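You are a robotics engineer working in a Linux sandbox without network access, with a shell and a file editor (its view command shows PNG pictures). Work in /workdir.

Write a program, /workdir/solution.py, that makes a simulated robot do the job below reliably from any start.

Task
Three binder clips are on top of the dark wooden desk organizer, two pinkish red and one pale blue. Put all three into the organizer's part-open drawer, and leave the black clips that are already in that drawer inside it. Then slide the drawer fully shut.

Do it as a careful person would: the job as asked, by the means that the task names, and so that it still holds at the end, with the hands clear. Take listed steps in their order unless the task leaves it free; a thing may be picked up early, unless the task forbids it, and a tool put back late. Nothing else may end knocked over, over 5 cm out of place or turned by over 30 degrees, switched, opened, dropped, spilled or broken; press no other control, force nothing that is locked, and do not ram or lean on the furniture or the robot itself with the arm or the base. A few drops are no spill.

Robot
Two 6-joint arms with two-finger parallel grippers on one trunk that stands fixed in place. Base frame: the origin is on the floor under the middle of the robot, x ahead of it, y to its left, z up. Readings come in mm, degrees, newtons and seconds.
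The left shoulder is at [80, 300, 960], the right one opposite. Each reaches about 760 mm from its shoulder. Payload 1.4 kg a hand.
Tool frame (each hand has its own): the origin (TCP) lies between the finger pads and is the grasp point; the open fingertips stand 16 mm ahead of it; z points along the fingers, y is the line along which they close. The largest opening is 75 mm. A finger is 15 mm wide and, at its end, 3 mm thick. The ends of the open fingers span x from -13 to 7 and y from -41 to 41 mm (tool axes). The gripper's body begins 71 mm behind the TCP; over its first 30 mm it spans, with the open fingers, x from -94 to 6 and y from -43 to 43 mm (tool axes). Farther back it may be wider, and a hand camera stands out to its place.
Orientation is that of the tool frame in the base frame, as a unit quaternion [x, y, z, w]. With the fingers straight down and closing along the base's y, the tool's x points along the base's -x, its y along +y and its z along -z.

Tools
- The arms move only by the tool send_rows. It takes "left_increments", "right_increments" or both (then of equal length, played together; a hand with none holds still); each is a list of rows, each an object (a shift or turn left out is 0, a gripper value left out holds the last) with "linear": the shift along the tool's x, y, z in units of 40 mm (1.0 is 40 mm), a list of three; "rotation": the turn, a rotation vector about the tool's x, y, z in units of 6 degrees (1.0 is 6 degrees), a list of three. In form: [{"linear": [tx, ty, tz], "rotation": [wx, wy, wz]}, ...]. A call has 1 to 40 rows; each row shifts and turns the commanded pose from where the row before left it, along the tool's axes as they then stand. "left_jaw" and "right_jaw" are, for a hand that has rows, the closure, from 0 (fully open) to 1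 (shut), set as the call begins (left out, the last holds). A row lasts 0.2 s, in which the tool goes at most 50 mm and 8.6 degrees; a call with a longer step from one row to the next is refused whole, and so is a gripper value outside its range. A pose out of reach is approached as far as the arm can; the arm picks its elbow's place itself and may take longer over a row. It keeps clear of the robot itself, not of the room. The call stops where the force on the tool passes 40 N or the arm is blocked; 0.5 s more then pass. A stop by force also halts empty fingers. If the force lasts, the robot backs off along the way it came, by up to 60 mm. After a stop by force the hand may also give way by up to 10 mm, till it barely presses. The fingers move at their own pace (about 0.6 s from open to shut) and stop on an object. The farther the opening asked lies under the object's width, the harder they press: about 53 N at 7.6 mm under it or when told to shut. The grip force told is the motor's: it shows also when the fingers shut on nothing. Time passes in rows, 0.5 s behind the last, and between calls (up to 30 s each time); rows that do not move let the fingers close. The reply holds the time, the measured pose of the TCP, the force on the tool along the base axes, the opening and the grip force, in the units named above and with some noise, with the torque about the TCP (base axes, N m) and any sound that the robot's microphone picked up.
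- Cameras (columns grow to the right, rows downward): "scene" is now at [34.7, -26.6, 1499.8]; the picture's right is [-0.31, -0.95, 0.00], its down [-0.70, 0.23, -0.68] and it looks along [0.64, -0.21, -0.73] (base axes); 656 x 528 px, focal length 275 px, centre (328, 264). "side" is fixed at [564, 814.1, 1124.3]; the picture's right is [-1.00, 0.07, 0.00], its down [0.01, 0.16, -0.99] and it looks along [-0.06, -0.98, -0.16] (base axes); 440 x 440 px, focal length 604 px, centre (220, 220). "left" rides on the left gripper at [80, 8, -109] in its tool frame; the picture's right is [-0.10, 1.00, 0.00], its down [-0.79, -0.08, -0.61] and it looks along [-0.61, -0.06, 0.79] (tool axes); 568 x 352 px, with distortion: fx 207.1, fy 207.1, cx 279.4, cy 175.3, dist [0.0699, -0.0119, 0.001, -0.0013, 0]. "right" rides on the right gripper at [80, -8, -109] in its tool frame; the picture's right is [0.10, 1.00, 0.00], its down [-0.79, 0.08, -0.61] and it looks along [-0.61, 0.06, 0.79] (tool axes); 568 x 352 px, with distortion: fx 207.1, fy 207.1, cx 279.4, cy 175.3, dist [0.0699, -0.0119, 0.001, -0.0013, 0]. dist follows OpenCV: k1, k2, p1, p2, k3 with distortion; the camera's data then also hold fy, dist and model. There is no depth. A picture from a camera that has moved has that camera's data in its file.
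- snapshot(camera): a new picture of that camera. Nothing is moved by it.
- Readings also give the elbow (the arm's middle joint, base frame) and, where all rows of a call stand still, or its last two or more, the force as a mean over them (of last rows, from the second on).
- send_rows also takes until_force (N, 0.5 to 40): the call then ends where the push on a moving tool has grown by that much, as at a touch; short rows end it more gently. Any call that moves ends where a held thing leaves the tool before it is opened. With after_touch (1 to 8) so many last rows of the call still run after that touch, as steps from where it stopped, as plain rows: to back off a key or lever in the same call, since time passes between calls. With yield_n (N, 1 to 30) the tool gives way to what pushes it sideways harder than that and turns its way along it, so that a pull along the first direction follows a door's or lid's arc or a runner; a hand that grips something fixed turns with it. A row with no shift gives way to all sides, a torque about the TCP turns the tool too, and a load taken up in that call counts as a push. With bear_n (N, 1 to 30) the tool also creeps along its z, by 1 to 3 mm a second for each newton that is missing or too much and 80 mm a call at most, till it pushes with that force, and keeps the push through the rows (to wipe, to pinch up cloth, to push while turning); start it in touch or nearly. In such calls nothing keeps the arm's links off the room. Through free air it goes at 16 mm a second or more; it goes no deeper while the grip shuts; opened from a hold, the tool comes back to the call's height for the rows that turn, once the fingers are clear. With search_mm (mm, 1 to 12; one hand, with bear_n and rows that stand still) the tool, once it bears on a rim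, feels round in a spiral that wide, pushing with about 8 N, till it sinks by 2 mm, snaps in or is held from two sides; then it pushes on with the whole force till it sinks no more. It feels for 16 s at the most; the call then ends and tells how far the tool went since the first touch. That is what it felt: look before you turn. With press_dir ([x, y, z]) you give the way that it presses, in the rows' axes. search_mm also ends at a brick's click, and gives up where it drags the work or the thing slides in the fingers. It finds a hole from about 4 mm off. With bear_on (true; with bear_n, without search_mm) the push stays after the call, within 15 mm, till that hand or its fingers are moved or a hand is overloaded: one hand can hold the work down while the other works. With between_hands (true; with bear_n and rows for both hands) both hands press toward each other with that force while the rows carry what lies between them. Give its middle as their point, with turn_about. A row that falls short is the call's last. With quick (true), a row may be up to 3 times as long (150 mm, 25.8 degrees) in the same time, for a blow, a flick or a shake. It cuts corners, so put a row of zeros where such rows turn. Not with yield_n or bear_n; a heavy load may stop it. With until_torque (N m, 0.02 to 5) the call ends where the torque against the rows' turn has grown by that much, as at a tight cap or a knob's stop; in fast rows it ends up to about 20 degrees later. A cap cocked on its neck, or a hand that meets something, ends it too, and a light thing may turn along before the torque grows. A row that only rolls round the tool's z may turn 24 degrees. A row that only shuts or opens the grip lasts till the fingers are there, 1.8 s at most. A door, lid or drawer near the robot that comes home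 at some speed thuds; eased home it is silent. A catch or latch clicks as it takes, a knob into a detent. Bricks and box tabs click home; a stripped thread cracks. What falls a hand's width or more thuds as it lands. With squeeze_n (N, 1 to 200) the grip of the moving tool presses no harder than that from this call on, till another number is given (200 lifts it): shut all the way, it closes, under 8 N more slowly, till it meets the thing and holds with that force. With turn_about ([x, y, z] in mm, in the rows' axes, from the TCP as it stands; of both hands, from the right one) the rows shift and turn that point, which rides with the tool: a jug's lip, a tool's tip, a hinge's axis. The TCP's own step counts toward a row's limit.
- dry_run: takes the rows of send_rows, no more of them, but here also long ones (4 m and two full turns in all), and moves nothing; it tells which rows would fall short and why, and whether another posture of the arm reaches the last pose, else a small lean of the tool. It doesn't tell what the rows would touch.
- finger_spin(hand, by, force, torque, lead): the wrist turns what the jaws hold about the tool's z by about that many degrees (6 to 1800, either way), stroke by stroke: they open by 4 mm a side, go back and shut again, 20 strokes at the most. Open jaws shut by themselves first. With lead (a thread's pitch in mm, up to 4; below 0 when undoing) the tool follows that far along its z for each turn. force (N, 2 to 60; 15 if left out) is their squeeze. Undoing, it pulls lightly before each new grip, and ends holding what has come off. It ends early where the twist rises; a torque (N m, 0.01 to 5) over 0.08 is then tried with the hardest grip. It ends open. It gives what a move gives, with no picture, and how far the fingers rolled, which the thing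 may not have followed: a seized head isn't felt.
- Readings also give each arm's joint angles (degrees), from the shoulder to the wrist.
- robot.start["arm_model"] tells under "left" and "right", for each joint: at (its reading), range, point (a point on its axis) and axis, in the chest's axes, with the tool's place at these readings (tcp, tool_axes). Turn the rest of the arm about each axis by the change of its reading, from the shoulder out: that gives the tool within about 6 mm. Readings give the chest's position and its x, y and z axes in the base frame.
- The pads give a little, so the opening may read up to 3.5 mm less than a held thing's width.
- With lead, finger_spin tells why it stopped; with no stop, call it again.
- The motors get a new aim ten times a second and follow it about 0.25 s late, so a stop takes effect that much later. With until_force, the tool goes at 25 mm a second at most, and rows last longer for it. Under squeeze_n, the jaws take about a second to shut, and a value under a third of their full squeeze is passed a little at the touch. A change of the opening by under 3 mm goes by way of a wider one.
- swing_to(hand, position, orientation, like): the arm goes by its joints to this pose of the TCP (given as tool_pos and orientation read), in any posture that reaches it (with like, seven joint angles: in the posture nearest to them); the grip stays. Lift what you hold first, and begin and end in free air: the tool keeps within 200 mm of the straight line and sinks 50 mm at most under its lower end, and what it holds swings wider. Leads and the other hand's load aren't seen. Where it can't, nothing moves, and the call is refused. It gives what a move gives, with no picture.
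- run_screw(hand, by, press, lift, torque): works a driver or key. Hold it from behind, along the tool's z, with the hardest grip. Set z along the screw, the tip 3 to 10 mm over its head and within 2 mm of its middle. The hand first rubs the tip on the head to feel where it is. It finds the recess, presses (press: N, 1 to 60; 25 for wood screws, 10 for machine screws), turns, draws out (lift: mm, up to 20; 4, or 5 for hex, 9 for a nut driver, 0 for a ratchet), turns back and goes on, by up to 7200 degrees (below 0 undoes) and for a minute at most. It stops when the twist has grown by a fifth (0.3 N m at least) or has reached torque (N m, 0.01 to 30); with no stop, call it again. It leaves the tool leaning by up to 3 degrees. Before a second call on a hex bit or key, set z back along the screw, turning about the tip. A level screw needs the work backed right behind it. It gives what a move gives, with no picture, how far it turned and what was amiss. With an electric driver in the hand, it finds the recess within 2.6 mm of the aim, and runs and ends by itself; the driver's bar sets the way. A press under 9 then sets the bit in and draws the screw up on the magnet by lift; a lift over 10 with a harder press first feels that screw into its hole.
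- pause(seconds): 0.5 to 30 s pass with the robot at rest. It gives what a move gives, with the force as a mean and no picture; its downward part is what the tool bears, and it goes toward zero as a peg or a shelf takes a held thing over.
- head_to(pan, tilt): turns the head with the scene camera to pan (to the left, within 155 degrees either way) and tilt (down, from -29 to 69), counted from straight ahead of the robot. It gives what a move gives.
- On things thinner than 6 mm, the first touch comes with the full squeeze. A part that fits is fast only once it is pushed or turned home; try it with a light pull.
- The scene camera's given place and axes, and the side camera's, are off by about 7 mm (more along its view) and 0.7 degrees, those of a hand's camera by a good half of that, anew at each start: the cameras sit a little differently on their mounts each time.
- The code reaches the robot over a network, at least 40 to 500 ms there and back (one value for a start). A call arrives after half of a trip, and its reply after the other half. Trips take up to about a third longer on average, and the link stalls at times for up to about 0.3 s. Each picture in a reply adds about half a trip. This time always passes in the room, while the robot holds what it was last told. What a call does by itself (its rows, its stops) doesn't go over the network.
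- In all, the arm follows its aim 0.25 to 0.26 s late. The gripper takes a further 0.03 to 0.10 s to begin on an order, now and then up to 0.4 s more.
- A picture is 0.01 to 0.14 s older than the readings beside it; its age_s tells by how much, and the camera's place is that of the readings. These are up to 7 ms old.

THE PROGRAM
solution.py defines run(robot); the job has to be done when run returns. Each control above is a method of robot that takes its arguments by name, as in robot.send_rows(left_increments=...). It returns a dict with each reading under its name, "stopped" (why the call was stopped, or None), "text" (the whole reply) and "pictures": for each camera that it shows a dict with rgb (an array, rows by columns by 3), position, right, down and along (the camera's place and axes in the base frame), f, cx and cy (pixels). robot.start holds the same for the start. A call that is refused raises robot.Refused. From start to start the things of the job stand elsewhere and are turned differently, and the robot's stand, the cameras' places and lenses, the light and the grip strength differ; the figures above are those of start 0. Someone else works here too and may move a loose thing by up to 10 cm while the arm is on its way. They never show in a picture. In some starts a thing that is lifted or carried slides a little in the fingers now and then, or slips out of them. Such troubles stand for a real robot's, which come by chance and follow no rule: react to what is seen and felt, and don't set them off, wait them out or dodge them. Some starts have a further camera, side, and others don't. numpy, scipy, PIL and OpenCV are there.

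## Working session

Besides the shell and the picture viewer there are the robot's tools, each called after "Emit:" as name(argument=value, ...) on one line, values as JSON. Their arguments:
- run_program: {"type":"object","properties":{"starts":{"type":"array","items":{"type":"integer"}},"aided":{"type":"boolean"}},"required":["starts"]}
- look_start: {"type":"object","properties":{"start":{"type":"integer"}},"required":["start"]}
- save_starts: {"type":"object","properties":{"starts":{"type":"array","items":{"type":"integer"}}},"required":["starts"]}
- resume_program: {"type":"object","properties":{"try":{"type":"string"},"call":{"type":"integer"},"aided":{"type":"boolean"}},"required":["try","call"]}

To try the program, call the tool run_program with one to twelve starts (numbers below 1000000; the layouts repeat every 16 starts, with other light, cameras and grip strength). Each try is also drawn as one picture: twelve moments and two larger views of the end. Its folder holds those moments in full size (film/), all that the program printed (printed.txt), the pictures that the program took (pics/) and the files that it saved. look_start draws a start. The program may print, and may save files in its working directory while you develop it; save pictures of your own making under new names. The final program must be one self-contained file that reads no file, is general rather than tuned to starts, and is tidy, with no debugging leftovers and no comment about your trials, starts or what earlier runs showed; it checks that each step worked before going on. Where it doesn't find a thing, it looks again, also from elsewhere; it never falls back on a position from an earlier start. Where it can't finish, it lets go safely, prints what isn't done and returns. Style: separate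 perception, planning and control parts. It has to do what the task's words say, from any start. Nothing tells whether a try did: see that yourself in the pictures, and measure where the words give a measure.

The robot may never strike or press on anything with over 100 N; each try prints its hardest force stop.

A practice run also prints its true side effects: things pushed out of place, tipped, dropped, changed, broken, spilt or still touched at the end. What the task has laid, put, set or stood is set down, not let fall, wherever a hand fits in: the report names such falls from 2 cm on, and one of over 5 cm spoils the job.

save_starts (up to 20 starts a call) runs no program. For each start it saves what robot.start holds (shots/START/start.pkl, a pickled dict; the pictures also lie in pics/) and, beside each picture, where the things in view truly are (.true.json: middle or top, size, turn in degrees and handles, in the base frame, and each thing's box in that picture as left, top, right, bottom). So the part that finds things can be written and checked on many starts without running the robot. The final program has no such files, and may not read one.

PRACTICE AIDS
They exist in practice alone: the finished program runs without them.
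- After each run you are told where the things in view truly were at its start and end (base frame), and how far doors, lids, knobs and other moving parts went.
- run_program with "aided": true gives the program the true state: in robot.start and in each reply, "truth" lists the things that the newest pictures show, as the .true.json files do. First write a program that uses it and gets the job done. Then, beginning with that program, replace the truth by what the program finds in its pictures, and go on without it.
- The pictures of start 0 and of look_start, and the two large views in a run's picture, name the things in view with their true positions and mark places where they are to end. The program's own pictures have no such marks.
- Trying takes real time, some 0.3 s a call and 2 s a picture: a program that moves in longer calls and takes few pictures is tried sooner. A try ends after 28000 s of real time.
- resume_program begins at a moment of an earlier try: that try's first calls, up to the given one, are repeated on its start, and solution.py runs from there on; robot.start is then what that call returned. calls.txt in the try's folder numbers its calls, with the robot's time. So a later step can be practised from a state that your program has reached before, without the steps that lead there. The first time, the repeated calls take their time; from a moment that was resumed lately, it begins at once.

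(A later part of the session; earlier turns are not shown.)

View /workdir/v/a.png

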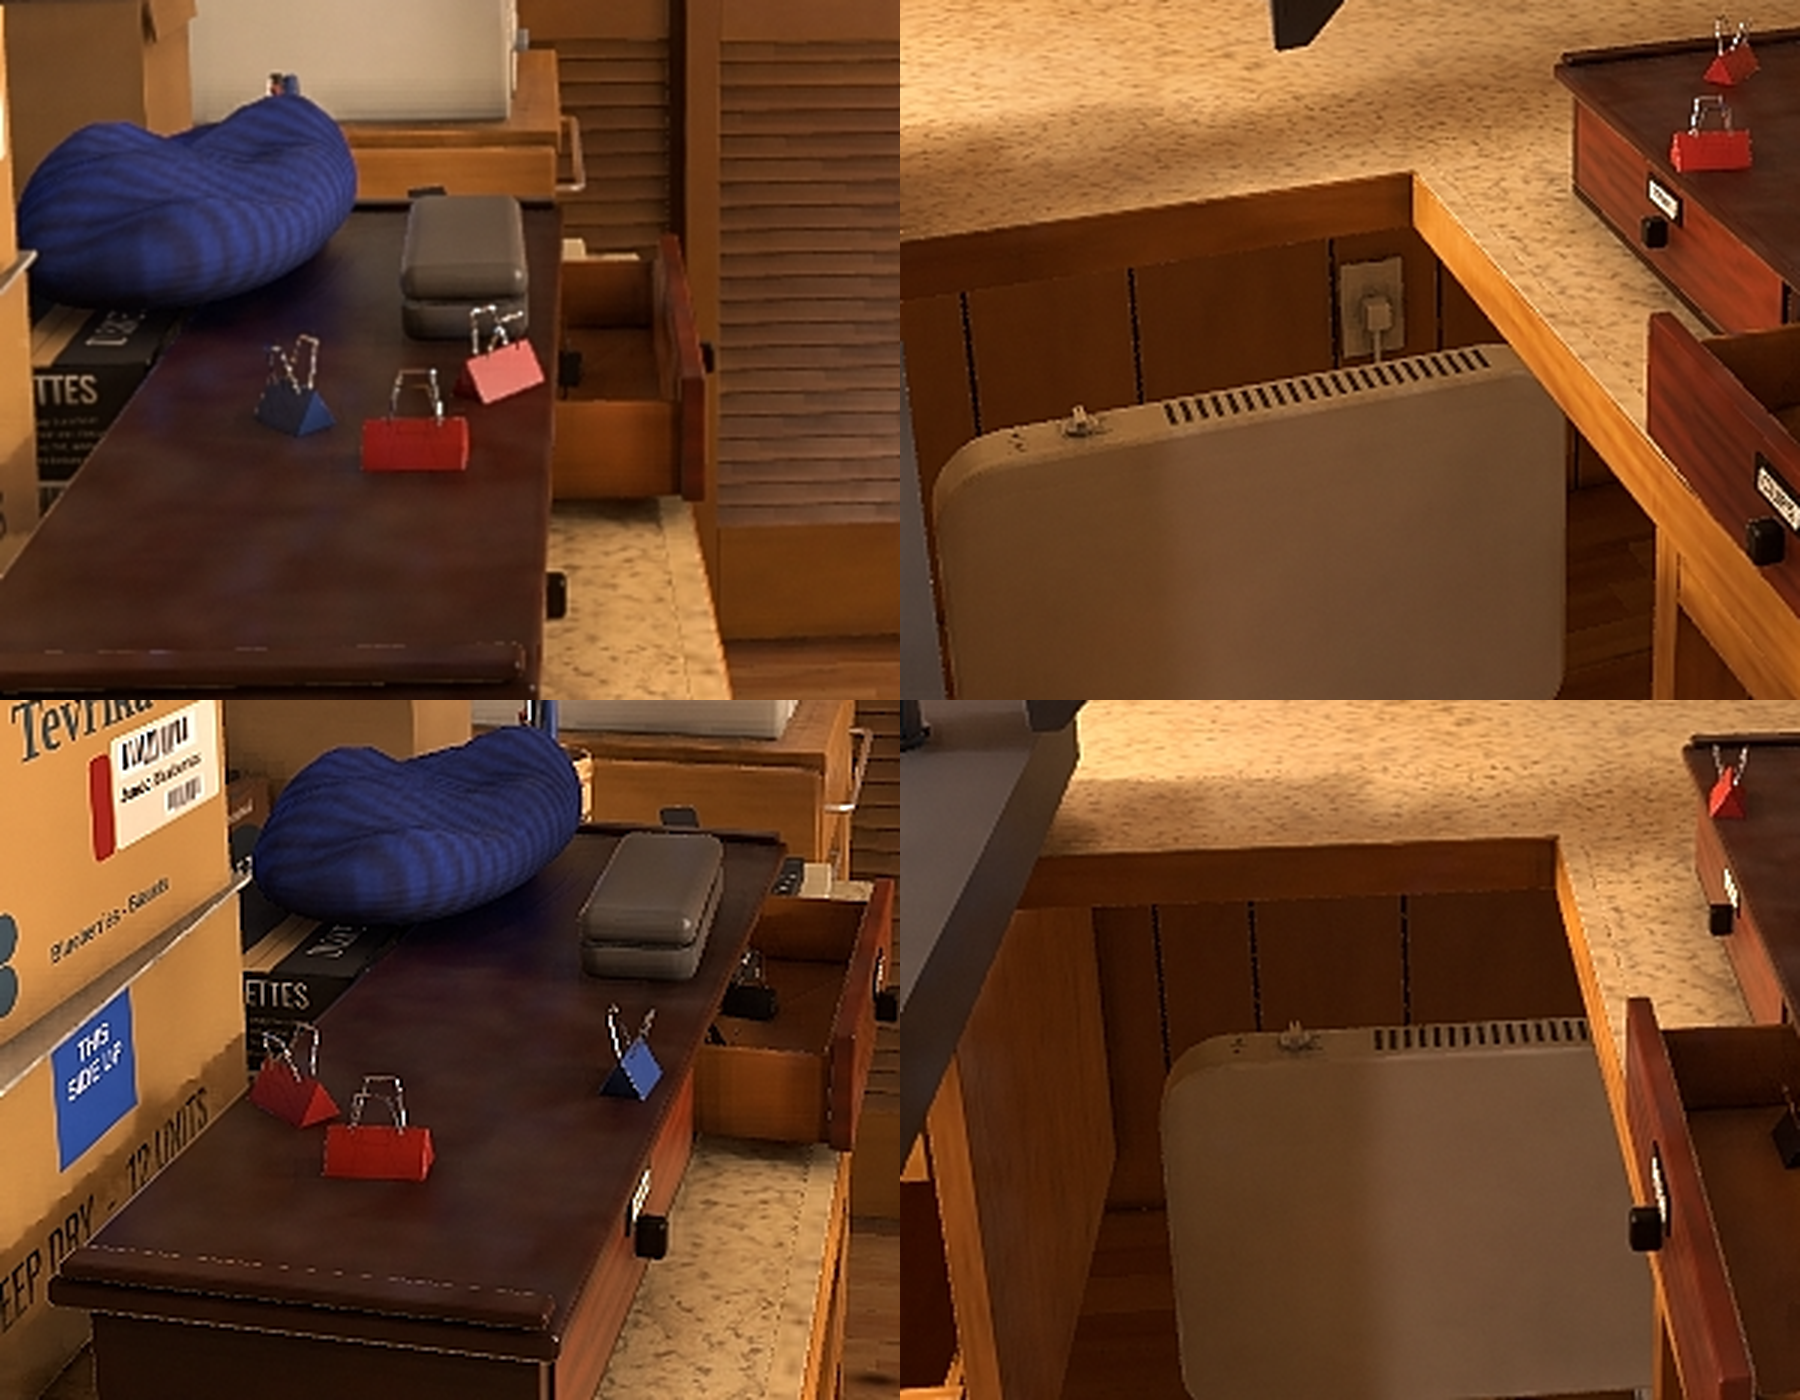

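View /workdir/v/b.png

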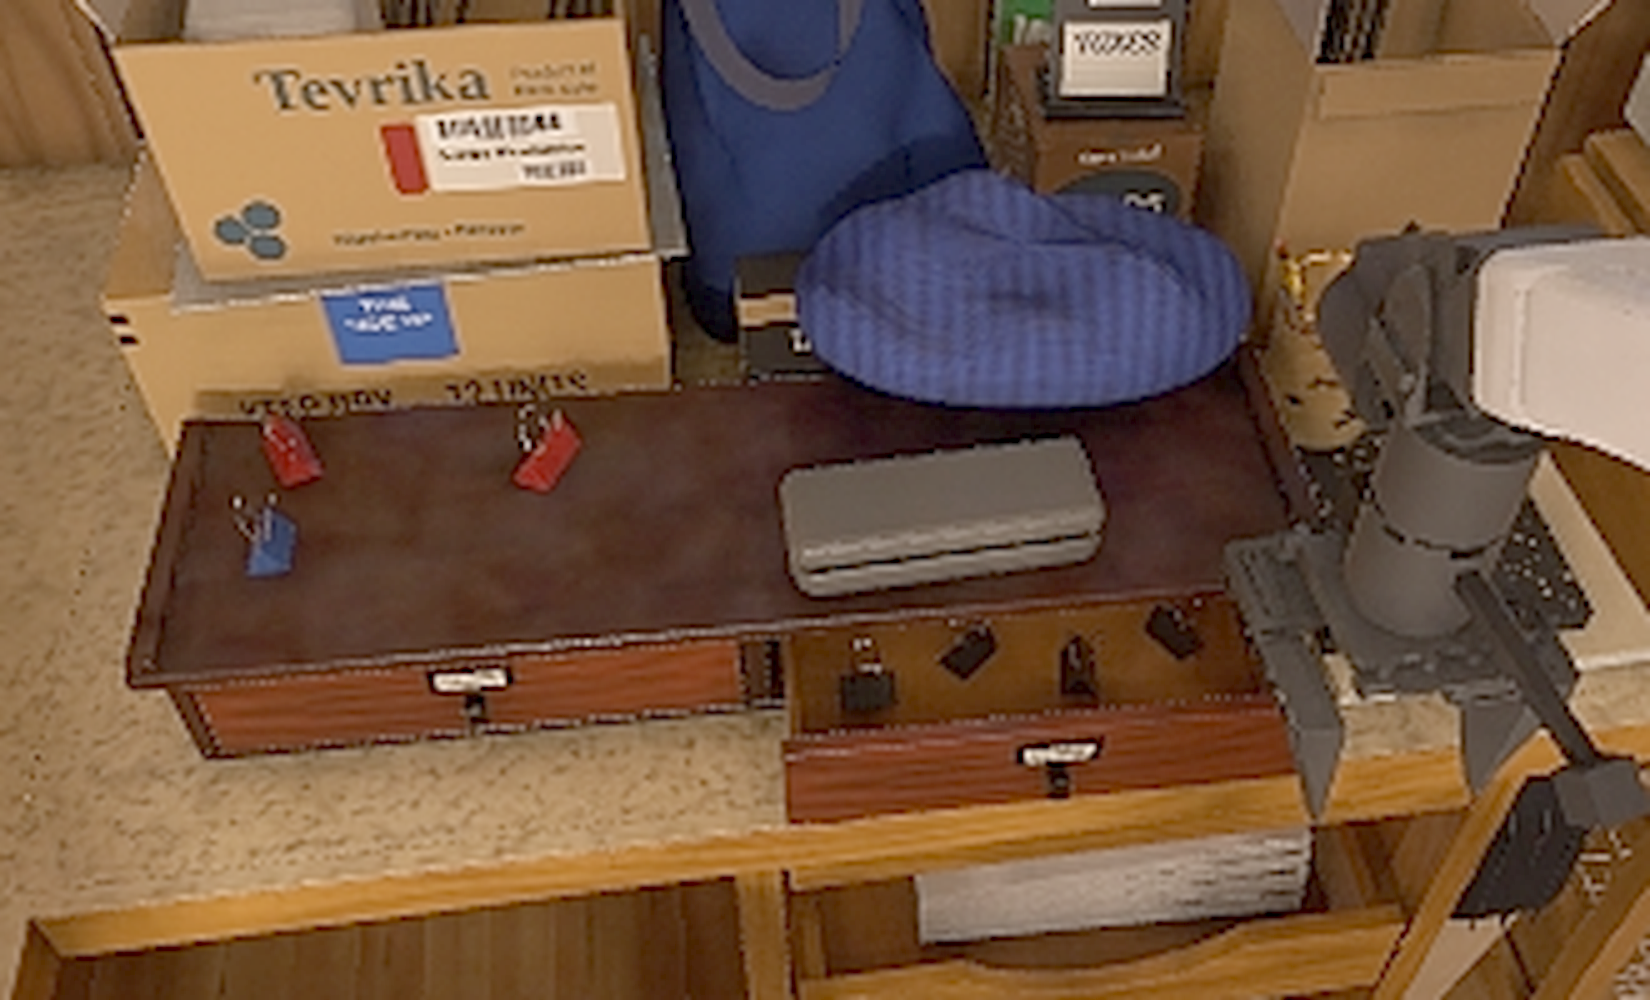

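View /workdir/v/c.png

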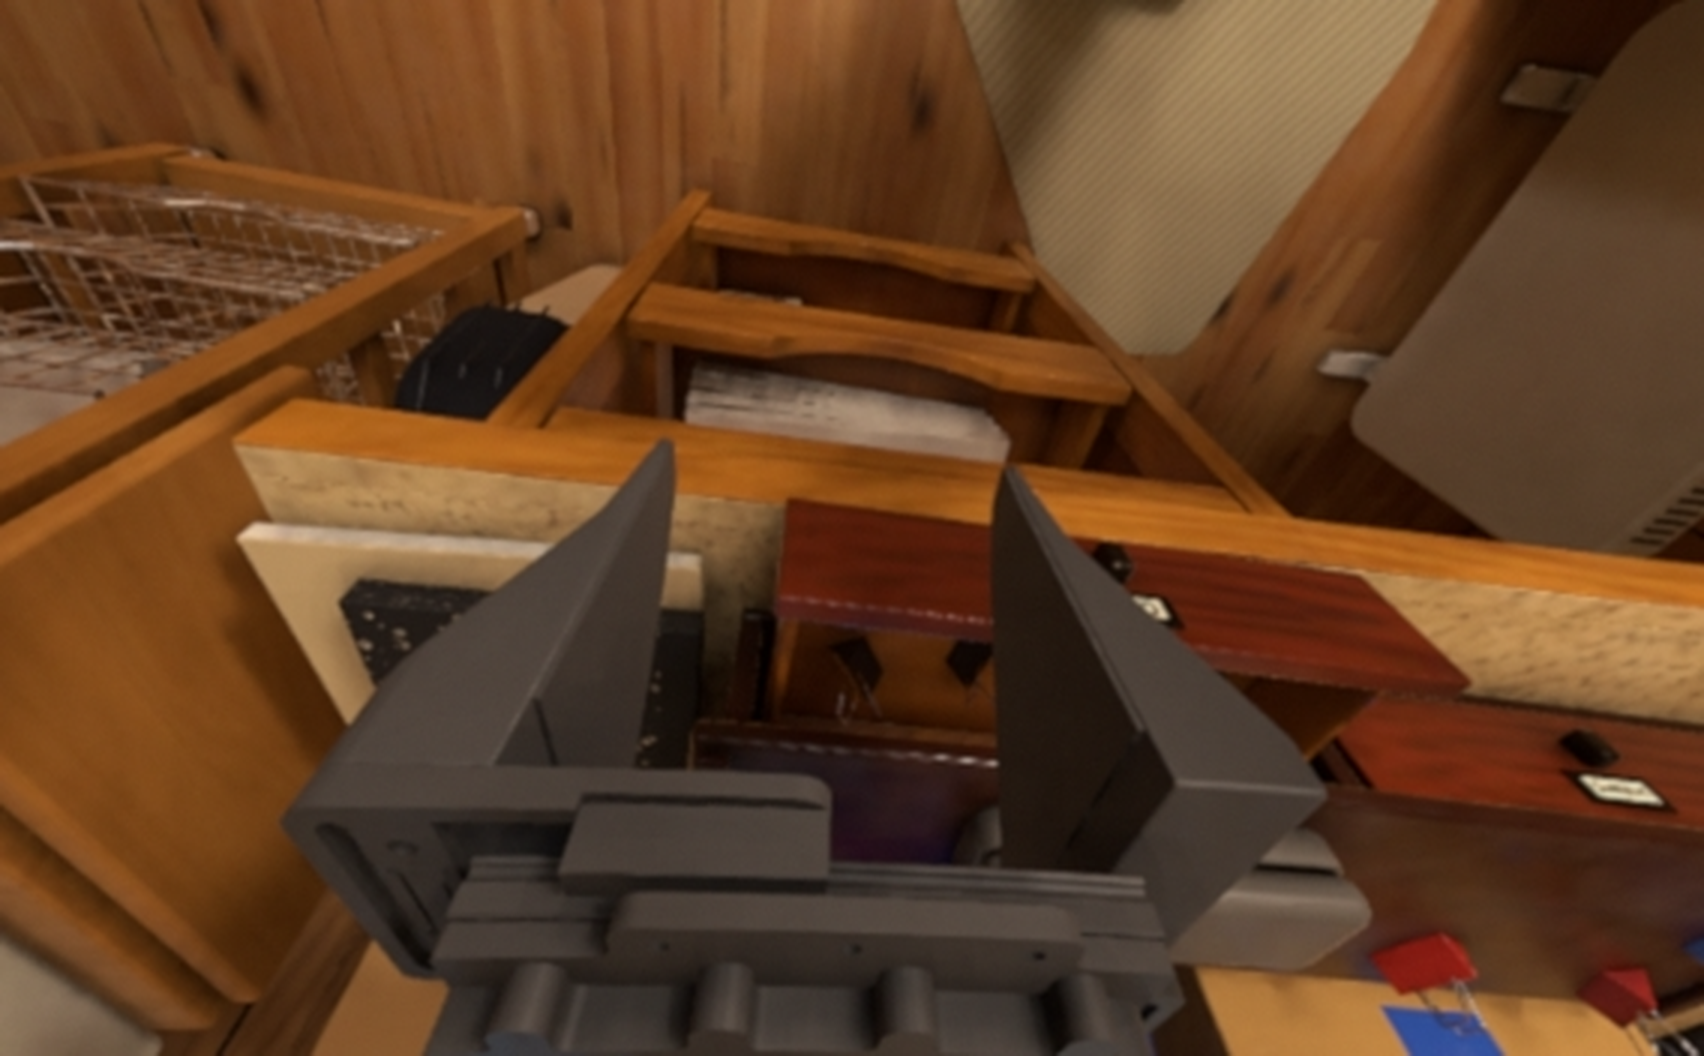

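```bash
cd /workdir; mkdir -p dev; cat > dev/kin0.py <<'E'
import pickle, numpy as np
from scipy.spatial.transform import Rotation as Rot
np.set_printoptions(precision=2,suppress=True,linewidth=150)
def fk(m,q):
    R=np.eye(3);t=np.zeros(3);pts=[];ax=[]
    for i in range(7):
        a=np.array(m['axis'][i]);p=np.array(m['point'][i])
        pts.append(R@p+t);ax.append(R@a)
        if not a.any(): continue
        Ri=Rot.from_rotvec(a/np.linalg.norm(a)*np.radians(q[i]-m['at'][i])).as_matrix()
        t=R@(p-Ri@p)+t;R=R@Ri
    return R@np.array(m['tcp'])+t,R@np.array(m['tool_axes']).T,np.array(pts),np.array(ax)
if __name__=='__main__':
  for s in (0,10):
    st=pickle.load(open(f'shots/{s}/start.pkl','rb'))
    for h in ('left','right'):
        m=st['arm_model'][h]
        p,R,pts,ax=fk(m,[0,0,0,90,90,90,0])
        print(s,h,m['at'],p);print(R);print(np.c_[pts,ax])
E
python3 dev/kin0.py
```

```text
0 left [-0.32, 4.83, 0.0, 87.36, 86.98, 89.57, -0.33] [280.97 300.    83.75]
[[-1. -0.  0.]
 [-0.  1.  0.]
 [-0.  0. -1.]]
[[ 60.   300.   -40.9    0.     0.    -1.  ]
 [ 80.   299.99   0.    -0.     1.     0.  ]
 [ 80.   299.99   0.     0.     0.     0.  ]
 [ 79.97 299.96 264.03  -0.     1.    -0.  ]
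 [324.96 299.98 324.04  -0.     1.     0.  ]
 [364.49 300.06 249.96   1.     0.     0.  ]
 [324.97 300.04 214.73  -0.    -0.     1.  ]]
0 right [26.7, 9.22, 0.0, 82.1, 88.17, 90.32, 26.56] [ 280.95 -299.96   83.71]
[[-1.  0.  0.]
 [ 0.  1. -0.]
 [-0. -0. -1.]]
[[  60.   -300.    -40.9     0.      0.      1.  ]
 [  80.04 -300.      0.      0.      1.      0.  ]
 [  80.04 -300.      0.      0.      0.      0.  ]
 [  79.95 -299.97  264.      0.      1.     -0.  ]
 [ 325.01 -299.97  323.96    0.      1.     -0.  ]
 [ 364.51 -300.02  250.     -1.     -0.      0.  ]
 [ 324.93 -299.99  214.75    0.     -0.     -1.  ]]
10 left [-33.46, 4.94, 0.0, 87.58, 87.09, 90.16, -33.38] [281.07 300.02  83.69]
[[-1.  0. -0.]
 [-0.  1.  0.]
 [ 0.  0. -1.]]
[[ 60.   300.   -40.9    0.     0.    -1.  ]
 [ 80.   299.97   0.     0.     1.     0.  ]
 [ 80.   299.97   0.     0.     0.     0.  ]
 [ 80.06 300.01 263.99   0.     1.     0.  ]
 [325.   299.92 324.01   0.     1.    -0.  ]
 [364.47 300.   249.94   1.    -0.    -0.  ]
 [325.01 300.05 214.71   0.    -0.     1.  ]]
10 right [0.26, 26.81, 0.0, 93.26, 59.8, 90.32, -0.31] [ 280.98 -299.97   83.73]
[[-1. -0.  0.]
 [-0.  1. -0.]
 [-0. -0. -1.]]
[[  60.   -300.    -40.9     0.      0.      1.  ]
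 [  80.   -299.99    0.     -0.      1.      0.  ]
 [  80.   -299.99    0.      0.      0.      0.  ]
 [  80.04 -299.94  263.99   -0.      1.      0.  ]
 [ 325.03 -299.94  324.03   -0.      1.      0.  ]
 [ 364.46 -300.02  250.04   -1.     -0.     -0.  ]
 [ 324.98 -299.94  214.73    0.     -0.     -1.  ]]
```

```bash
cd /workdir; cat > dev/kin.py <<'E'
import pickle, json, glob, numpy as np
from scipy.spatial.transform import Rotation as Rot
np.set_printoptions(precision=2,suppress=True,linewidth=150)
BASE={'left':np.array([60,300,960.]),'right':np.array([60,-300,960.])}
L1=264.;L2=np.hypot(245,60);L3=74.;TOOL=np.array([44,0,166.3])
def ik(hand,p,R):
    """returns joint angles (deg; J1,J6 in the right arm's sign), and stretch margin mm"""
    W=p-R@TOOL-BASE[hand]
    az=np.arctan2(W[1],W[0]);e=np.array([np.cos(az),np.sin(az),0]);n=np.array([-e[1],e[0],0]);u=np.array([0,0,1.])
    z=R[:,2];b=np.arcsin(np.clip(z@n,-1,1));pitch=np.arctan2(z@e,-z[2])
    r=np.hypot(W[0],W[1])-20-L3*np.sin(pitch);h=W[2]+L3*np.cos(pitch)
    D=np.hypot(r,h);margin=L1+L2-D
    c=np.clip((L1**2+L2**2-D*D)/(2*L1*L2),-1,1);inner=np.arccos(c)
    a1=np.arctan2(h,r)+np.arccos(np.clip((L1**2+D*D-L2**2)/(2*L1*D),-1,1))
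    q2=90-np.degrees(a1);q3=np.degrees(inner)-np.degrees(np.arctan2(60,245))
    fore=q3-90-q2
    q4=90+fore-np.degrees(pitch)
    x0=-(np.cos(pitch)*e+np.sin(pitch)*u);y0=np.cross(z,x0)
    q6=np.degrees(np.arctan2(R[:,0]@y0,R[:,0]@x0))
    return np.array([np.degrees(az),q2,q3,q4,90-np.degrees(b),q6]),margin
def ori(yaw,tilt,side=0):
    """yaw: heading of tool -x ; tilt: fingers lean ahead"""
    return Rot.from_euler('ZYX',[yaw,-tilt,side],degrees=True).as_matrix()@np.diag([-1,1,-1.])
def things(s):
    th={}
    for f in glob.glob(f'shots/{s}/pics/*.true.json'):
        for t in json.load(open(f))['things']:
            t.pop('box',None); th[json.dumps(t)]=t
    return list(th.values())
if __name__=='__main__':
    st=pickle.load(open('shots/10/start.pkl','rb'))
    for h in BASE:
        print(ik(h,np.array(st[h+'_tool_pos']),Rot.from_quat(st[h+'_orientation']).as_matrix()),st[h+'_joint angles'])
    for s in range(16):
        for t in things(s):
            if t['name']!='binder clip' or t['centre'][2]<830: continue
            c=np.array(t['centre']);out=f"{s:2d} {c[:2]} {t['yaw']:6.0f} "
            for h in BASE:
                for nm,off,zz in (('E',90,852),('F',0,862)):
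                    best=None
                    for tilt in sorted(range(-40,71,2),key=abs):
                        for fl in (0,180):
                            yaw=(t['yaw']+off+fl+180)%360-180
                            q,m=ik(h,np.array([c[0],c[1],zz]),ori(yaw,tilt))
                            if m>4 and abs(q[5])<115 and abs(q[3])<86 and 4<q[4]<176: best=(yaw,tilt);break
                        if best:break
                    out+=f" {h[0]}{nm}:"+(f"{best[0]:5.0f}/{best[1]:3d}" if best else '    -    ')
            print(out)
E
python3 dev/kin.py
```

```text
(array([33.45,  4.93, 92.4 , 87.09, 89.84, 33.34]), np.float64(103.4484018838022)) [-33.5, 4.9, 0.0, 87.6, 87.1, 90.2, -33.4]
(array([ 0.29, 26.84, 86.8 , 59.85, 90.34, -0.28]), np.float64(119.07941088360275)) [0.3, 26.8, 0.0, 93.3, 59.8, 90.3, -0.3]
 0 [618. 109.]     -2  lE:    -     lF:   -2/ 30 rE:    -     rF:   -2/ 68
 0 [673.  59.]    -47  lE:    -     lF:  -47/ 50 rE:   43/ 60 rF:    -    
 0 [587.  21.]   -131  lE:  -41/ 30 lF:    -     rE:    -     rF:   49/ 36
 1 [665. 184.]   -140  lE:  -50/ 42 lF:   40/ 50 rE:    -     rF:    -    
 1 [638. -48.]   -140  lE:  -50/ 52 lF:    -     rE:    -     rF:   40/ 40
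 1 [585.  52.]    166  lE:    -     lF:  -14/ 28 rE:   76/ 48 rF:  -14/ 54
 2 [698. 284.]   -138  lE:  -48/ 54 lF:   42/ 52 rE:    -     rF:    -    
 2 [618. 220.]    175  lE:    -     lF:   -5/ 24 rE:    -     rF:    -    
 2 [681. 151.]     37  lE:  -53/ 50 lF:   37/ 58 rE:    -     rF:    -    
 3 [713.  90.]   -141  lE:  -51/ 60 lF:    -     rE:    -     rF:    -    
 3 [633.  17.]      9  lE:  -81/ 64 lF:    9/ 48 rE:    -     rF:    9/ 46
 3 [640.  85.]   -166  lE:  -76/ 56 lF:   14/ 42 rE:    -     rF:   14/ 58
 4 [629.  80.]    -54  lE:   36/ 54 lF:  -54/ 38 rE:   36/ 52 rF:    -    
 4 [745. 218.]   -149  lE:    -     lF:   31/ 66 rE:    -     rF:    -    
 4 [702.  64.]   -104  lE:  -14/ 52 lF:    -     rE:    -     rF:    -    
 5 [668. 134.]   -175  lE:    -     lF:    5/ 40 rE:    -     rF:    -    
 5 [583.  33.]    -96  lE:   -6/ 30 lF:    -     rE:   -6/ 42 rF:   84/ 52
 5 [723.  84.]    144  lE:    -     lF:  -36/ 58 rE:    -     rF:    -    
 6 [657. 305.]   -172  lE:    -     lF:    8/ 32 rE:    -     rF:    -    
 6 [614.  51.]    155  lE:    -     lF:  -25/ 34 rE:   65/ 50 rF:    -    
 6 [708. 123.]    175  lE:    -     lF:   -5/ 50 rE:    -     rF:    -    
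 7 [693.  62.]    107  lE:   17/ 60 lF:    -     rE:   17/ 68 rF:    -    
 7 [582. 160.]    108  lE:   18/ 18 lF:  108/-20 rE:   18/ 60 rF:    -    
 7 [612.  19.]   -155  lE:  -65/ 42 lF:   25/ 52 rE:    -     rF:   25/ 40
 8 [626. 115.]     26  lE:  -64/ 38 lF:   26/ 38 rE:    -     rF:   26/ 58
 8 [667.  21.]    -74  lE:   16/ 60 lF:  -74/ 70 rE:   16/ 54 rF:    -    
 8 [585.  34.]    -85  lE:    5/ 32 lF:   95/-28 rE:    5/ 40 rF:   95/ 70
 9 [718. 168.]   -109  lE:  -19/ 48 lF:    -     rE:    -     rF:    -    
 9 [705.  80.]    -49  lE:    -     lF:  -49/ 58 rE:    -     rF:    -    
 9 [623.  13.]    121  lE:   31/ 66 lF:  -59/ 44 rE:   31/ 42 rF:    -    
10 [718. 227.]   -158  lE:    -     lF:   22/ 52 rE:    -     rF:    -    
10 [648. 231.]    178  lE:    -     lF:   -2/ 30 rE:    -     rF:    -    
10 [695.  84.]    -28  lE:    -     lF:  -28/ 50 rE:    -     rF:    -    
11 [708. 230.]     92  lE:    2/ 44 lF:    -     rE:    -     rF:    -    
11 [667. 281.]    -95  lE:   -5/ 32 lF:    -     rE:    -     rF:    -    
11 [672. 124.]    -47  lE:   43/ 70 lF:  -47/ 46 rE:    -     rF:    -    
12 [578. 182.]   -102  lE:  -12/ 16 lF:    -     rE:    -     rF:    -    
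12 [615.  74.]     77  lE:  -13/ 32 lF:    -     rE:  -13/ 66 rF:   77/ 62
12 [608.   7.]    -50  lE:    -     lF:  -50/ 38 rE:   40/ 38 rF:    -    
13 [692. 118.]   -163  lE:    -     lF:   17/ 52 rE:    -     rF:    -    
13 [591. 107.]   -147  lE:  -57/ 26 lF:   33/ 32 rE:    -     rF:   33/ 48
13 [665.  56.]      2  lE:    -     lF:    2/ 48 rE:    -     rF:    2/ 64
14 [659. 269.]     80  lE:  -10/ 32 lF:    -     rE:    -     rF:    -    
14 [635. 180.]   -107  lE:  -17/ 28 lF:    -     rE:    -     rF:    -    
14 [651.  70.]     -2  lE:    -     lF:   -2/ 42 rE:    -     rF:   -2/ 66
15 [716. 254.]     35  lE:  -55/ 66 lF:   35/ 56 rE:    -     rF:    -    
15 [590.  62.]     99  lE:    9/ 30 lF:  -81/ 42 rE:    9/ 44 rF:    -    
15 [687. 159.]    109  lE:   19/ 46 lF:    -     rE:    -     rF:    -    
```

```bash
cd /workdir; cat > solution.py <<'E'
import numpy as np, pickle
from scipy.spatial.transform import Rotation as Rot
def ori(yaw,tilt,side=0):
    return Rot.from_euler('ZYX',[yaw,-tilt,side],degrees=True).as_matrix()@np.diag([-1,1,-1.])
def run(robot):
    log=[]
    def show(tag,r):
        print(tag,'t',r.get('time_s'),r.get('stopped'),r.get('left_tool_pos'),r.get('left_orientation'),r.get('left_joint angles'),r.get('left_force'),r.get('left_finger_gap'),list(r.get('pictures',{})))
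        log.append((tag,r))
    def swing(h,p,R):
        r=robot.swing_to(hand=h,position=list(map(float,p)),orientation=Rot.from_matrix(R).as_quat().tolist());show('swing',r);return r
    print([a for a in dir(robot) if not a.startswith('_')])
    r=swing('left',[470,430,1000],ori(0,0));print(r['text'])
    r=robot.snapshot(camera='side');show('side0',r);print(r['text'],r.keys())
    r=robot.send_rows(left_increments=[{'linear':[0,0,0]}]*4,left_jaw=1);show('shut',r);print(r['text'])
    r=robot.snapshot(camera='side');show('side0shut',r)
    swing('left',[510,400,1000],ori(90,0))
    r=robot.snapshot(camera='side');show('side90shut',r)
    r=robot.send_rows(left_increments=[{'linear':[0,0,0]}]*4,left_jaw=0);show('open',r)
    r=robot.snapshot(camera='side');show('side90',r)
    swing('left',[510,480,1000],ori(-80,0))
    r=robot.snapshot(camera='side');show('side-90',r)
    swing('left',[500,250,980],ori(0,20))
    for k in range(3):
        r=robot.send_rows(left_increments=[{'linear':[0,0,0]}]*2);show('still',r)
    for k in range(4):
        r=robot.send_rows(left_increments=[{'linear':[0,0.125,0]}]);show('y5',r)
    for k in range(4):
        r=robot.send_rows(left_increments=[{'linear':[0,-0.125,0]}]);show('y-5',r)
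    for k in range(4):
        r=robot.send_rows(left_increments=[{'linear':[0,0,0.125]}]);show('z5',r)
    for k in range(4):
        r=robot.send_rows(left_increments=[{'linear':[0,0,-0.125]}]);show('z-5',r)
    r=robot.dry_run(left_increments=[{'linear':[-3,0,3]}]*3);print(r)
    swing('right',[300,-400,1030],ori(-20,0))
    r=robot.head_to(pan=0,tilt=48);show('head',r)
    r=robot.snapshot(camera='scene');show('scene',r)
    pickle.dump(log,open('log.pkl','wb'))
E
```

```text
(no output)
```

Emit:
run_program(starts=[0], aided=true)

```text
start 0: the program crashed; ended at 0 s after 1 calls; force stops 0; side effects: none; picture: runs/002_start0/film.png
truly, at the start (base frame, mm): binder clip middle [618.0, 109.0, 858.0], turned -2.0 degrees; clip drawer top [568.0, -171.0, 766.0], turned -92.0 degrees; binder clip middle [673.0, 59.0, 858.0], turned -47.0 degrees; binder clip middle [587.0, 21.0, 858.0], turned -131.0 degrees; clip drawer middle [539.0, -170.0, 782.0], slid to 80.0 (shut 0.0, open 110.0); glasses case lid middle [607.0, -127.0, 870.0], turned to -0.0 degrees (shut 0.0, open 100.0); glasses case middle [607.0, -127.0, 850.0], turned -88.0 degrees; binder clip middle [560.0, -201.0, 784.0], turned -10.0 degrees; binder clip middle [563.0, -81.0, 784.0], turned -90.0 degrees; binder clip middle [582.0, -141.0, 784.0], turned -50.0 degrees; binder clip middle [579.0, -261.0, 784.0], turned 30.0 degrees; stamp drawer middle [627.0, 128.0, 782.0], slid to 0.0 (shut 0.0, open 110.0)
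truly, at the end (base frame, mm): binder clip middle [618.0, 109.0, 858.0], turned -2.0 degrees; clip drawer top [568.0, -171.0, 766.0], turned -92.0 degrees; binder clip middle [673.0, 59.0, 858.0], turned -47.0 degrees; binder clip middle [587.0, 21.0, 858.0], turned -131.0 degrees; clip drawer middle [539.0, -170.0, 782.0], slid to 80.0 (shut 0.0, open 110.0); glasses case lid middle [607.0, -127.0, 870.0], turned to -0.0 degrees (shut 0.0, open 100.0); glasses case middle [607.0, -127.0, 850.0], turned -88.0 degrees; binder clip middle [560.0, -201.0, 784.0], turned -10.0 degrees; binder clip middle [563.0, -81.0, 784.0], turned -90.0 degrees; binder clip middle [582.0, -141.0, 784.0], turned -50.0 degrees; binder clip middle [579.0, -261.0, 784.0], turned 30.0 degrees; stamp drawer middle [627.0, 128.0, 782.0], slid to 0.0 (shut 0.0, open 110.0)
truly, parts that move: clip drawer slides from 0 (shut) to 110 (open) mm: 80 at the start, 80 to 80 on the way, 80 at the end; glasses case lid turns from 0 (shut) to 100 (open) degrees: -0 at the start, -0 to -0 on the way, -0 at the end; stamp drawer slides from 0 (shut) to 110 (open) mm: 0 at the start, 0 to 0 on the way, 0 at the end
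['Refused', 'start']
Traceback (most recent call last):
  File "solution.py", line 13, in run
    r=swing('left',[470,430,1000],ori(0,0));print(r['text'])
  File "solution.py", line 11, in swing
    r=robot.swing_to(hand=h,position=list(map(float,p)),orientation=Rot.from_matrix(R).as_quat().tolist());show('swing',r);return r
Refused: it found no way there; nothing moved
```

```bash
cd /workdir; sed -i 's/\[470,430,1000\],ori(0,0)/[440,330,960],ori(0,0)/; s/\[510,400,1000\]/[480,300,960]/; s/\[510,480,1000\]/[480,380,960]/' solution.py; python3 - <<'E'
import sys; sys.path.insert(0,'dev')
from kin import *
for p,R in (([440,330,960],ori(0,0)),([480,300,960],ori(90,0)),([480,380,960],ori(-80,0)),([500,250,980],ori(0,20))): print(ik('left',np.array(p),R))
E
```

```text
(array([  4.05,  35.73, 117.88,  82.15,  90.  ,   4.05]), np.float64(45.26471080575391))
(array([  5.98,  34.94, 116.61,  81.67,  90.  , -84.02]), np.float64(47.63762720322728))
(array([  4.9 ,  36.95, 119.86,  82.91,  90.  ,  84.9 ]), np.float64(41.69103089111718))
(array([ -6.72,  30.02, 113.63,  63.73,  87.71,  -6.32]), np.float64(53.43489757518989))
```

Emit:
run_program(starts=[0], aided=true)

```text
start 0: the program ran to its end; ended at 28 s after 34 calls; force stops 0; side effects: none; picture: runs/003_start0/film.png
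truly, at the start (base frame, mm): binder clip middle [618.0, 109.0, 858.0], turned -2.0 degrees; clip drawer top [568.0, -171.0, 766.0], turned -92.0 degrees; binder clip middle [673.0, 59.0, 858.0], turned -47.0 degrees; binder clip middle [587.0, 21.0, 858.0], turned -131.0 degrees; clip drawer middle [539.0, -170.0, 782.0], slid to 80.0 (shut 0.0, open 110.0); glasses case lid middle [607.0, -127.0, 870.0], turned to -0.0 degrees (shut 0.0, open 100.0); glasses case middle [607.0, -127.0, 850.0], turned -88.0 degrees; binder clip middle [560.0, -201.0, 784.0], turned -10.0 degrees; binder clip middle [563.0, -81.0, 784.0], turned -90.0 degrees; binder clip middle [582.0, -141.0, 784.0], turned -50.0 degrees; binder clip middle [579.0, -261.0, 784.0], turned 30.0 degrees; stamp drawer middle [627.0, 128.0, 782.0], slid to 0.0 (shut 0.0, open 110.0)
truly, at the end (base frame, mm): binder clip middle [618.0, 109.0, 858.0], turned -2.0 degrees; clip drawer top [568.0, -171.0, 766.0], turned -92.0 degrees; binder clip middle [673.0, 59.0, 858.0], turned -47.0 degrees; binder clip middle [587.0, 21.0, 858.0], turned -131.0 degrees; clip drawer middle [539.0, -170.0, 782.0], slid to 80.0 (shut 0.0, open 110.0); stamp drawer middle [627.0, 128.0, 782.0], slid to 0.0 (shut 0.0, open 110.0); desk organizer middle [655.0, -23.0, 798.0], turned -92.0 degrees; binder clip middle [563.0, -81.0, 784.0], turned -90.0 degrees; binder clip middle [579.0, -261.0, 784.0], turned 30.0 degrees; old modem middle [900.0, 205.0, 974.0], turned -86.0 degrees; glasses case lid middle [607.0, -127.0, 870.0], turned to -0.0 degrees (shut 0.0, open 100.0); glasses case middle [607.0, -127.0, 850.0], turned -88.0 degrees; binder clip middle [560.0, -201.0, 784.0], turned -10.0 degrees; staple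 remover middle [641.0, -457.0, 800.0], turned -160.0 degrees; berry box middle [900.0, 140.0, 978.0], turned -91.0 degrees; berry box wall-side flap middle [903.0, 282.0, 1093.0], turned to 22.0 degrees (shut -88.0, open 175.0)
truly, parts that move: clip drawer slides from 0 (shut) to 110 (open) mm: 80 at the start, 80 to 80 on the way, 80 at the end; glasses case lid turns from 0 (shut) to 100 (open) degrees: -0 at the start, -0 to -0 on the way, -0 at the end; stamp drawer slides from 0 (shut) to 110 (open) mm: 0 at the start, 0 to 0 on the way, 0 at the end; berry box wall-side flap turns from -88 (shut) to 175 (open) degrees: 22 at the start, 22 to 22 on the way, 22 at the end
.0, 36.0], 'yaw': -47.0, 'tilt': 0, 'foot_top_z': [840.0, 876.0]}, {'name': 'binder clip', 'centre': [587.0, 21.0, 858.0], 'size': [41.0, 22.0, 36.0], 'yaw': -131.0, 'tilt': 0, 'foot_top_z': [840.0, 876.0]}, {'name': 'clip drawer', 'centre': [539.0, -170.0, 782.0], 'handles': [[474.0, -168.0, 789.0]], 'moves': 'slides', 'axis': [-1.0, 0.03, 0.0], 'now': 80.0, 'shut_open': [0.0, 110.0]}, {'name': 'stamp drawer', 'centre': [627.0, 128.0, 782.0], 'handles': [[562.0, 129.0, 789.0]], 'moves': 'slides', 'axis': [-1.0, 0.03, 0.0], 'now': 0.0, 'shut_open': [0.0, 110.0]}, {'name': 'glasses case lid', 'centre': [607.0, -127.0, 870.0], 'handles': [[576.0, -128.0, 866.0]], 'moves': 'turns', 'axis': [-0.03, 1.0, 0.0], 'pivot': [638.0, -126.0, 860.0], 'now': -0.0, 'shut_open': [0.0, 100.0]}, {'name': 'desk organizer', 'centre': [655.0, -23.0, 798.0], 'size': [635.0, 190.0, 97.0], 'yaw': -92.0, 'tilt': 0, 'foot_top_z': [750.0, 847.0]}, {'name': 'glasses case', 'centre': [607.0, -127.0, 850.0], 'size': [165.0, 62.0, 20.0], 'yaw': -88.0, 'tilt': 0, 'foot_top_z': [840.0, 860.0]}, {'name': 'binder clip', 'centre':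 [560.0, -201.0, 784.0], 'size': [32.0, 22.0, 36.0], 'yaw': -10.0, 'tilt': 0, 'foot_top_z': [766.0, 802.0]}, {'name': 'binder clip', 'centre': [563.0, -81.0, 784.0], 'size': [32.0, 22.0, 36.0], 'yaw': -90.0, 'tilt': 0, 'foot_top_z': [766.0, 802.0]}, {'name': 'binder clip', 'centre': [582.0, -141.0, 784.0], 'size': [32.0, 22.0, 36.0], 'yaw': -50.0, 'tilt': 0, 'foot_top_z': [766.0, 802.0]}, {'name': 'binder clip', 'centre': [579.0, -261.0, 784.0], 'size': [32.0, 22.0, 36.0], 'yaw': 30.0, 'tilt': 0, 'foot_top_z': [766.0, 802.0]}, {'name': 'old modem', 'centre': [900.0, 205.0, 974.0], 'size': [90.0, 130.0, 135.0], 'yaw': -86.0, 'tilt': 0, 'foot_top_z': [907.0, 1042.0]}, {'name': 'berry box', 'centre': [900.0, 140.0, 978.0], 'size': [255.0, 200.0, 150.0], 'yaw': -91.0, 'tilt': 0, 'foot_top_z': [903.0, 1053.0]}, {'name': 'berry box wall-side flap', 'centre': [903.0, 282.0, 1093.0], 'handles': [[903.0, 298.0, 1132.0]], 'moves': 'turns', 'axis': [-1.0, 0.02, 0.0], 'pivot': [902.0, 266.0, 1053.0], 'now': 22.0, 'shut_open': [-88.0, 175.0]}], 'pictures': {}}
swing t 26.7 None [499.6, 250.3, 972.7] [0.002, 0.986, -0.001, 0.167] [6.6, 30.5, 0.0, 67.1, 63.2, 92.0, 6.0] [-0.7, 0.3, -1.9] 74.9 []
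head t 27.9 None [499.7, 250.4, 972.9] [0.002, 0.986, -0.001, 0.168] [6.6, 30.5, 0.0, 67.1, 63.2, 92.0, 6.0] [-1.2, 0.5, -1.8] 74.9 []
scene t None None None None None None None ['scene']
```

```bash
cd /workdir; ls runs/003_start0 runs/003_start0/pics; grep -v "^{" runs/003_start0/printed.txt | cut -c1-230 | grep -v "^truth" | head -120 | grep -v "^right_\|^chest"; python3 - <<'E'
import pickle
log=pickle.load(open('runs/003_start0/log.pkl','rb'))
for t,r in log:
    if t=='side0': print(r.keys())
E
```

```text
runs/003_start0:
calls.txt
film
film.png
log.pkl
pics
printed.txt
solution.py

runs/003_start0/pics:
000_left.json
000_left.png
000_right.json
000_right.png
000_scene.json
000_scene.png
000_side.json
000_side.png
002_side.json
002_side.png
004_side.json
004_side.png
006_side.json
006_side.png
009_side.json
009_side.png
011_side.json
011_side.png
038_scene.json
038_scene.png
['Refused', 'start']
swing t 1.2 None [438.7, 327.5, 958.1] [-0.001, 1.0, -0.003, 0.001] [-3.9, 35.2, 0.0, 63.3, 81.4, 89.7, -3.7] [-4.2, -0.9, -1.4] 75.2 []
time_s: 1.2
left_tool_pos: [438.7, 327.5, 958.1]
left_orientation: [-0.001, 1.0, -0.003, 0.001]
left_force: [-4.2, -0.9, -1.4]
left_moment: [-0.02, 0.0, 0.01]
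left_finger_gap: 75.2
left_grasp_force: 0.1
left_joint angles: [-3.9, 35.2, 0.0, 63.3, 81.4, 89.7, -3.7]
left_elbow: [228.5, 312.5, 1175.6]
head pan, tilt: [-18.2, 47.3]
side0 t None None None None None None None ['side']
taken dict_keys(['stopped', 'text', 'taken', 'truth', 'pictures'])
shut t 3.2 None [439.0, 328.4, 960.1] [-0.002, 1.0, -0.002, 0.002] [-3.9, 35.2, 0.0, 62.9, 81.7, 89.8, -3.8] [-3.3, -0.6, -2.8] 0.0 []
time_s: 3.2
left_tool_pos: [439.0, 328.4, 960.1]
left_orientation: [-0.002, 1.0, -0.002, 0.002]
left_force: [-3.3, -0.6, -2.8]
left_mean force: [-4.43, -0.88, -2.07]
left_moment: [0.0, 0.0, 0.03]
left_finger_gap: 0.0
left_grasp_force: 35.4
left_joint angles: [-3.9, 35.2, 0.0, 62.9, 81.7, 89.8, -3.8]
left_elbow: [228.5, 312.5, 1175.6]
left joints allow a turn about the tool's z of: [110.0, -120.0]
head pan, tilt: [-18.2, 47.3]
side0shut t None None None None None None None ['side']
swing t 4.7 None [481.4, 297.7, 957.5] [-0.705, 0.709, 0.001, -0.002] [-5.7, 35.4, 0.0, 63.2, 81.6, 89.9, 84.0] [8.9, 0.9, 2.7] 0.0 []
side90shut t None None None None None None None ['side']
open t 6.7 None [479.7, 298.9, 956.8] [-0.707, 0.708, 0.003, -0.003] [-5.8, 35.3, 0.0, 63.5, 81.6, 90.0, 84.0] [-0.3, -0.4, -1.1] 74.9 []
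side90 t None None None None None None None ['side']
swing t 8.6 None [478.1, 382.4, 962.0] [0.639, 0.769, 0.001, 0.001] [-5.2, 36.4, 0.0, 60.6, 82.8, 90.0, -84.7] [-10.4, -0.9, -3.8] 74.9 []
side-90 t None None None None None None None ['side']
swing t 10.1 None [499.4, 250.0, 975.5] [0.0, 0.986, -0.001, 0.165] [6.6, 30.9, 0.0, 65.9, 64.3, 92.0, 6.3] [0.8, -0.5, -0.8] 74.9 []
still t 11.0 None [500.3, 249.7, 975.7] [0.0, 0.986, -0.002, 0.167] [6.6, 30.8, 0.0, 66.0, 64.1, 92.0, 6.3] [5.5, 0.5, 2.1] 74.9 []
still t 12.0 None [500.3, 249.6, 975.7] [0.0, 0.986, -0.002, 0.167] [6.6, 30.8, 0.0, 66.0, 64.1, 92.0, 6.3] [5.0, 0.0, 2.0] 74.9 []
still t 13.0 None [500.3, 249.6, 975.7] [0.0, 0.986, -0.002, 0.167] [6.7, 30.8, 0.0, 66.0, 64.1, 92.0, 6.3] [5.3, 0.2, 0.9] 74.9 []
y5 t 13.7 None [500.4, 252.2, 975.3] [0.0, 0.986, -0.001, 0.167] [6.3, 30.8, 0.0, 66.2, 63.9, 91.9, 6.0] [5.8, -1.5, 2.1] 74.9 []
y5 t 14.5 None [499.8, 257.6, 975.1] [-0.001, 0.986, 0.0, 0.168] [5.7, 30.4, 0.0, 66.8, 63.6, 91.9, 5.5] [7.0, -1.0, 2.3] 74.9 []
y5 t 15.3 None [500.2, 263.3, 975.1] [-0.001, 0.986, 0.002, 0.168] [5.0, 30.4, 0.0, 66.8, 63.6, 91.9, 4.8] [1.7, -0.8, 0.5] 74.9 []
y5 t 16.0 None [500.1, 268.9, 975.8] [-0.001, 0.986, 0.003, 0.168] [4.3, 30.3, 0.0, 66.9, 63.6, 91.8, 4.2] [0.6, -0.9, 0.4] 74.9 []
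y-5 t 16.8 None [500.1, 266.6, 975.6] [0.0, 0.986, 0.002, 0.168] [4.6, 30.2, 0.0, 67.0, 63.5, 91.8, 4.3] [1.9, 0.6, -0.1] 74.9 []
y-5 t 17.6 None [499.7, 262.7, 975.8] [0.001, 0.986, 0.002, 0.168] [5.1, 30.2, 0.0, 67.0, 63.5, 91.9, 4.7] [1.8, 0.8, 0.1] 74.9 []
y-5 t 18.3 None [499.4, 256.9, 975.6] [0.002, 0.986, 0.001, 0.168] [5.8, 30.2, 0.0, 67.0, 63.5, 91.9, 5.2] [-1.6, 0.9, -1.9] 74.9 []
y-5 t 19.1 None [499.4, 251.2, 976.7] [0.002, 0.986, -0.001, 0.169] [6.5, 30.2, 0.0, 66.8, 63.5, 92.0, 5.9] [-0.1, 1.2, -1.2] 74.9 []
z5 t 19.9 None [501.4, 250.8, 976.7] [0.002, 0.985, -0.002, 0.174] [6.5, 30.2, 0.0, 66.8, 63.0, 92.0, 6.0] [2.7, 0.7, -0.3] 74.9 []
z5 t 20.7 None [503.3, 250.4, 974.9] [0.002, 0.984, -0.003, 0.177] [6.5, 30.3, 0.0, 67.3, 62.2, 92.0, 6.0] [1.3, -0.8, 1.3] 74.9 []
z5 t 21.4 None [504.8, 250.2, 972.0] [0.001, 0.984, -0.003, 0.179] [6.5, 30.3, 0.0, 67.9, 61.3, 92.0, 6.0] [-0.7, 0.8, 1.2] 74.9 []
z5 t 22.2 None [506.3, 250.0, 967.3] [0.001, 0.984, -0.003, 0.179] [6.5, 30.6, 0.0, 68.5, 60.4, 92.0, 6.0] [-5.0, 0.7, -0.6] 74.9 []
z-5 t 23.0 None [505.4, 250.1, 967.4] [0.002, 0.984, -0.003, 0.177] [6.5, 30.6, 0.0, 68.4, 60.7, 92.0, 6.0] [-0.9, 1.3, -0.8] 74.9 []
z-5 t 23.7 None [502.3, 250.7, 967.7] [0.002, 0.985, -0.002, 0.171] [6.5, 30.6, 0.0, 68.3, 61.5, 92.0, 6.0] [-2.6, -0.1, -1.2] 74.9 []
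z-5 t 24.5 None [501.6, 250.5, 971.4] [0.002, 0.985, -0.002, 0.17] [6.5, 30.6, 0.0, 67.5, 62.5, 92.0, 6.0] [-4.1, 0.6, -3.1] 74.9 []
z-5 t 25.3 None [499.6, 250.5, 972.7] [0.002, 0.986, -0.001, 0.167] [6.6, 30.5, 0.0, 67.1, 63.2, 92.0, 6.0] [-1.1, 0.6, -2.0] 74.9 []
swing t 26.7 None [499.6, 250.3, 972.7] [0.002, 0.986, -0.001, 0.167] [6.6, 30.5, 0.0, 67.1, 63.2, 92.0, 6.0] [-0.7, 0.3, -1.9] 74.9 []
head t 27.9 None [499.7, 250.4, 972.9] [0.002, 0.986, -0.001, 0.168] [6.6, 30.5, 0.0, 67.1, 63.2, 92.0, 6.0] [-1.2, 0.5, -1.8] 74.9 []
scene t None None None None None None None ['scene']
dict_keys(['stopped', 'text', 'taken', 'truth', 'pictures'])
```

```bash
cd /workdir; python3 - <<'E'
from PIL import Image
W=Image.new('RGB',(1980,1320))
for i,n in enumerate(['002','004','006','009','011']):
    im=Image.open(f'runs/003_start0/pics/{n}_side.png').resize((660,660),Image.LANCZOS).point(lambda v:int(255*(v/255)**0.6))
    W.paste(im,((i%3)*660,(i//3)*660))
W.paste(Image.open('runs/003_start0/pics/038_scene.png'),(1320,660))
W.save('v/a.png')
E
cat runs/003_start0/calls.txt | head -8 | cut -c1-200
```

```text
1 1.2 s swing_to
2 1.2 s snapshot
3 3.2 s send_rows
4 3.3 s snapshot
5 4.7 s swing_to
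6 4.7 s snapshot
7 6.7 s send_rows
8 6.8 s snapshot
```

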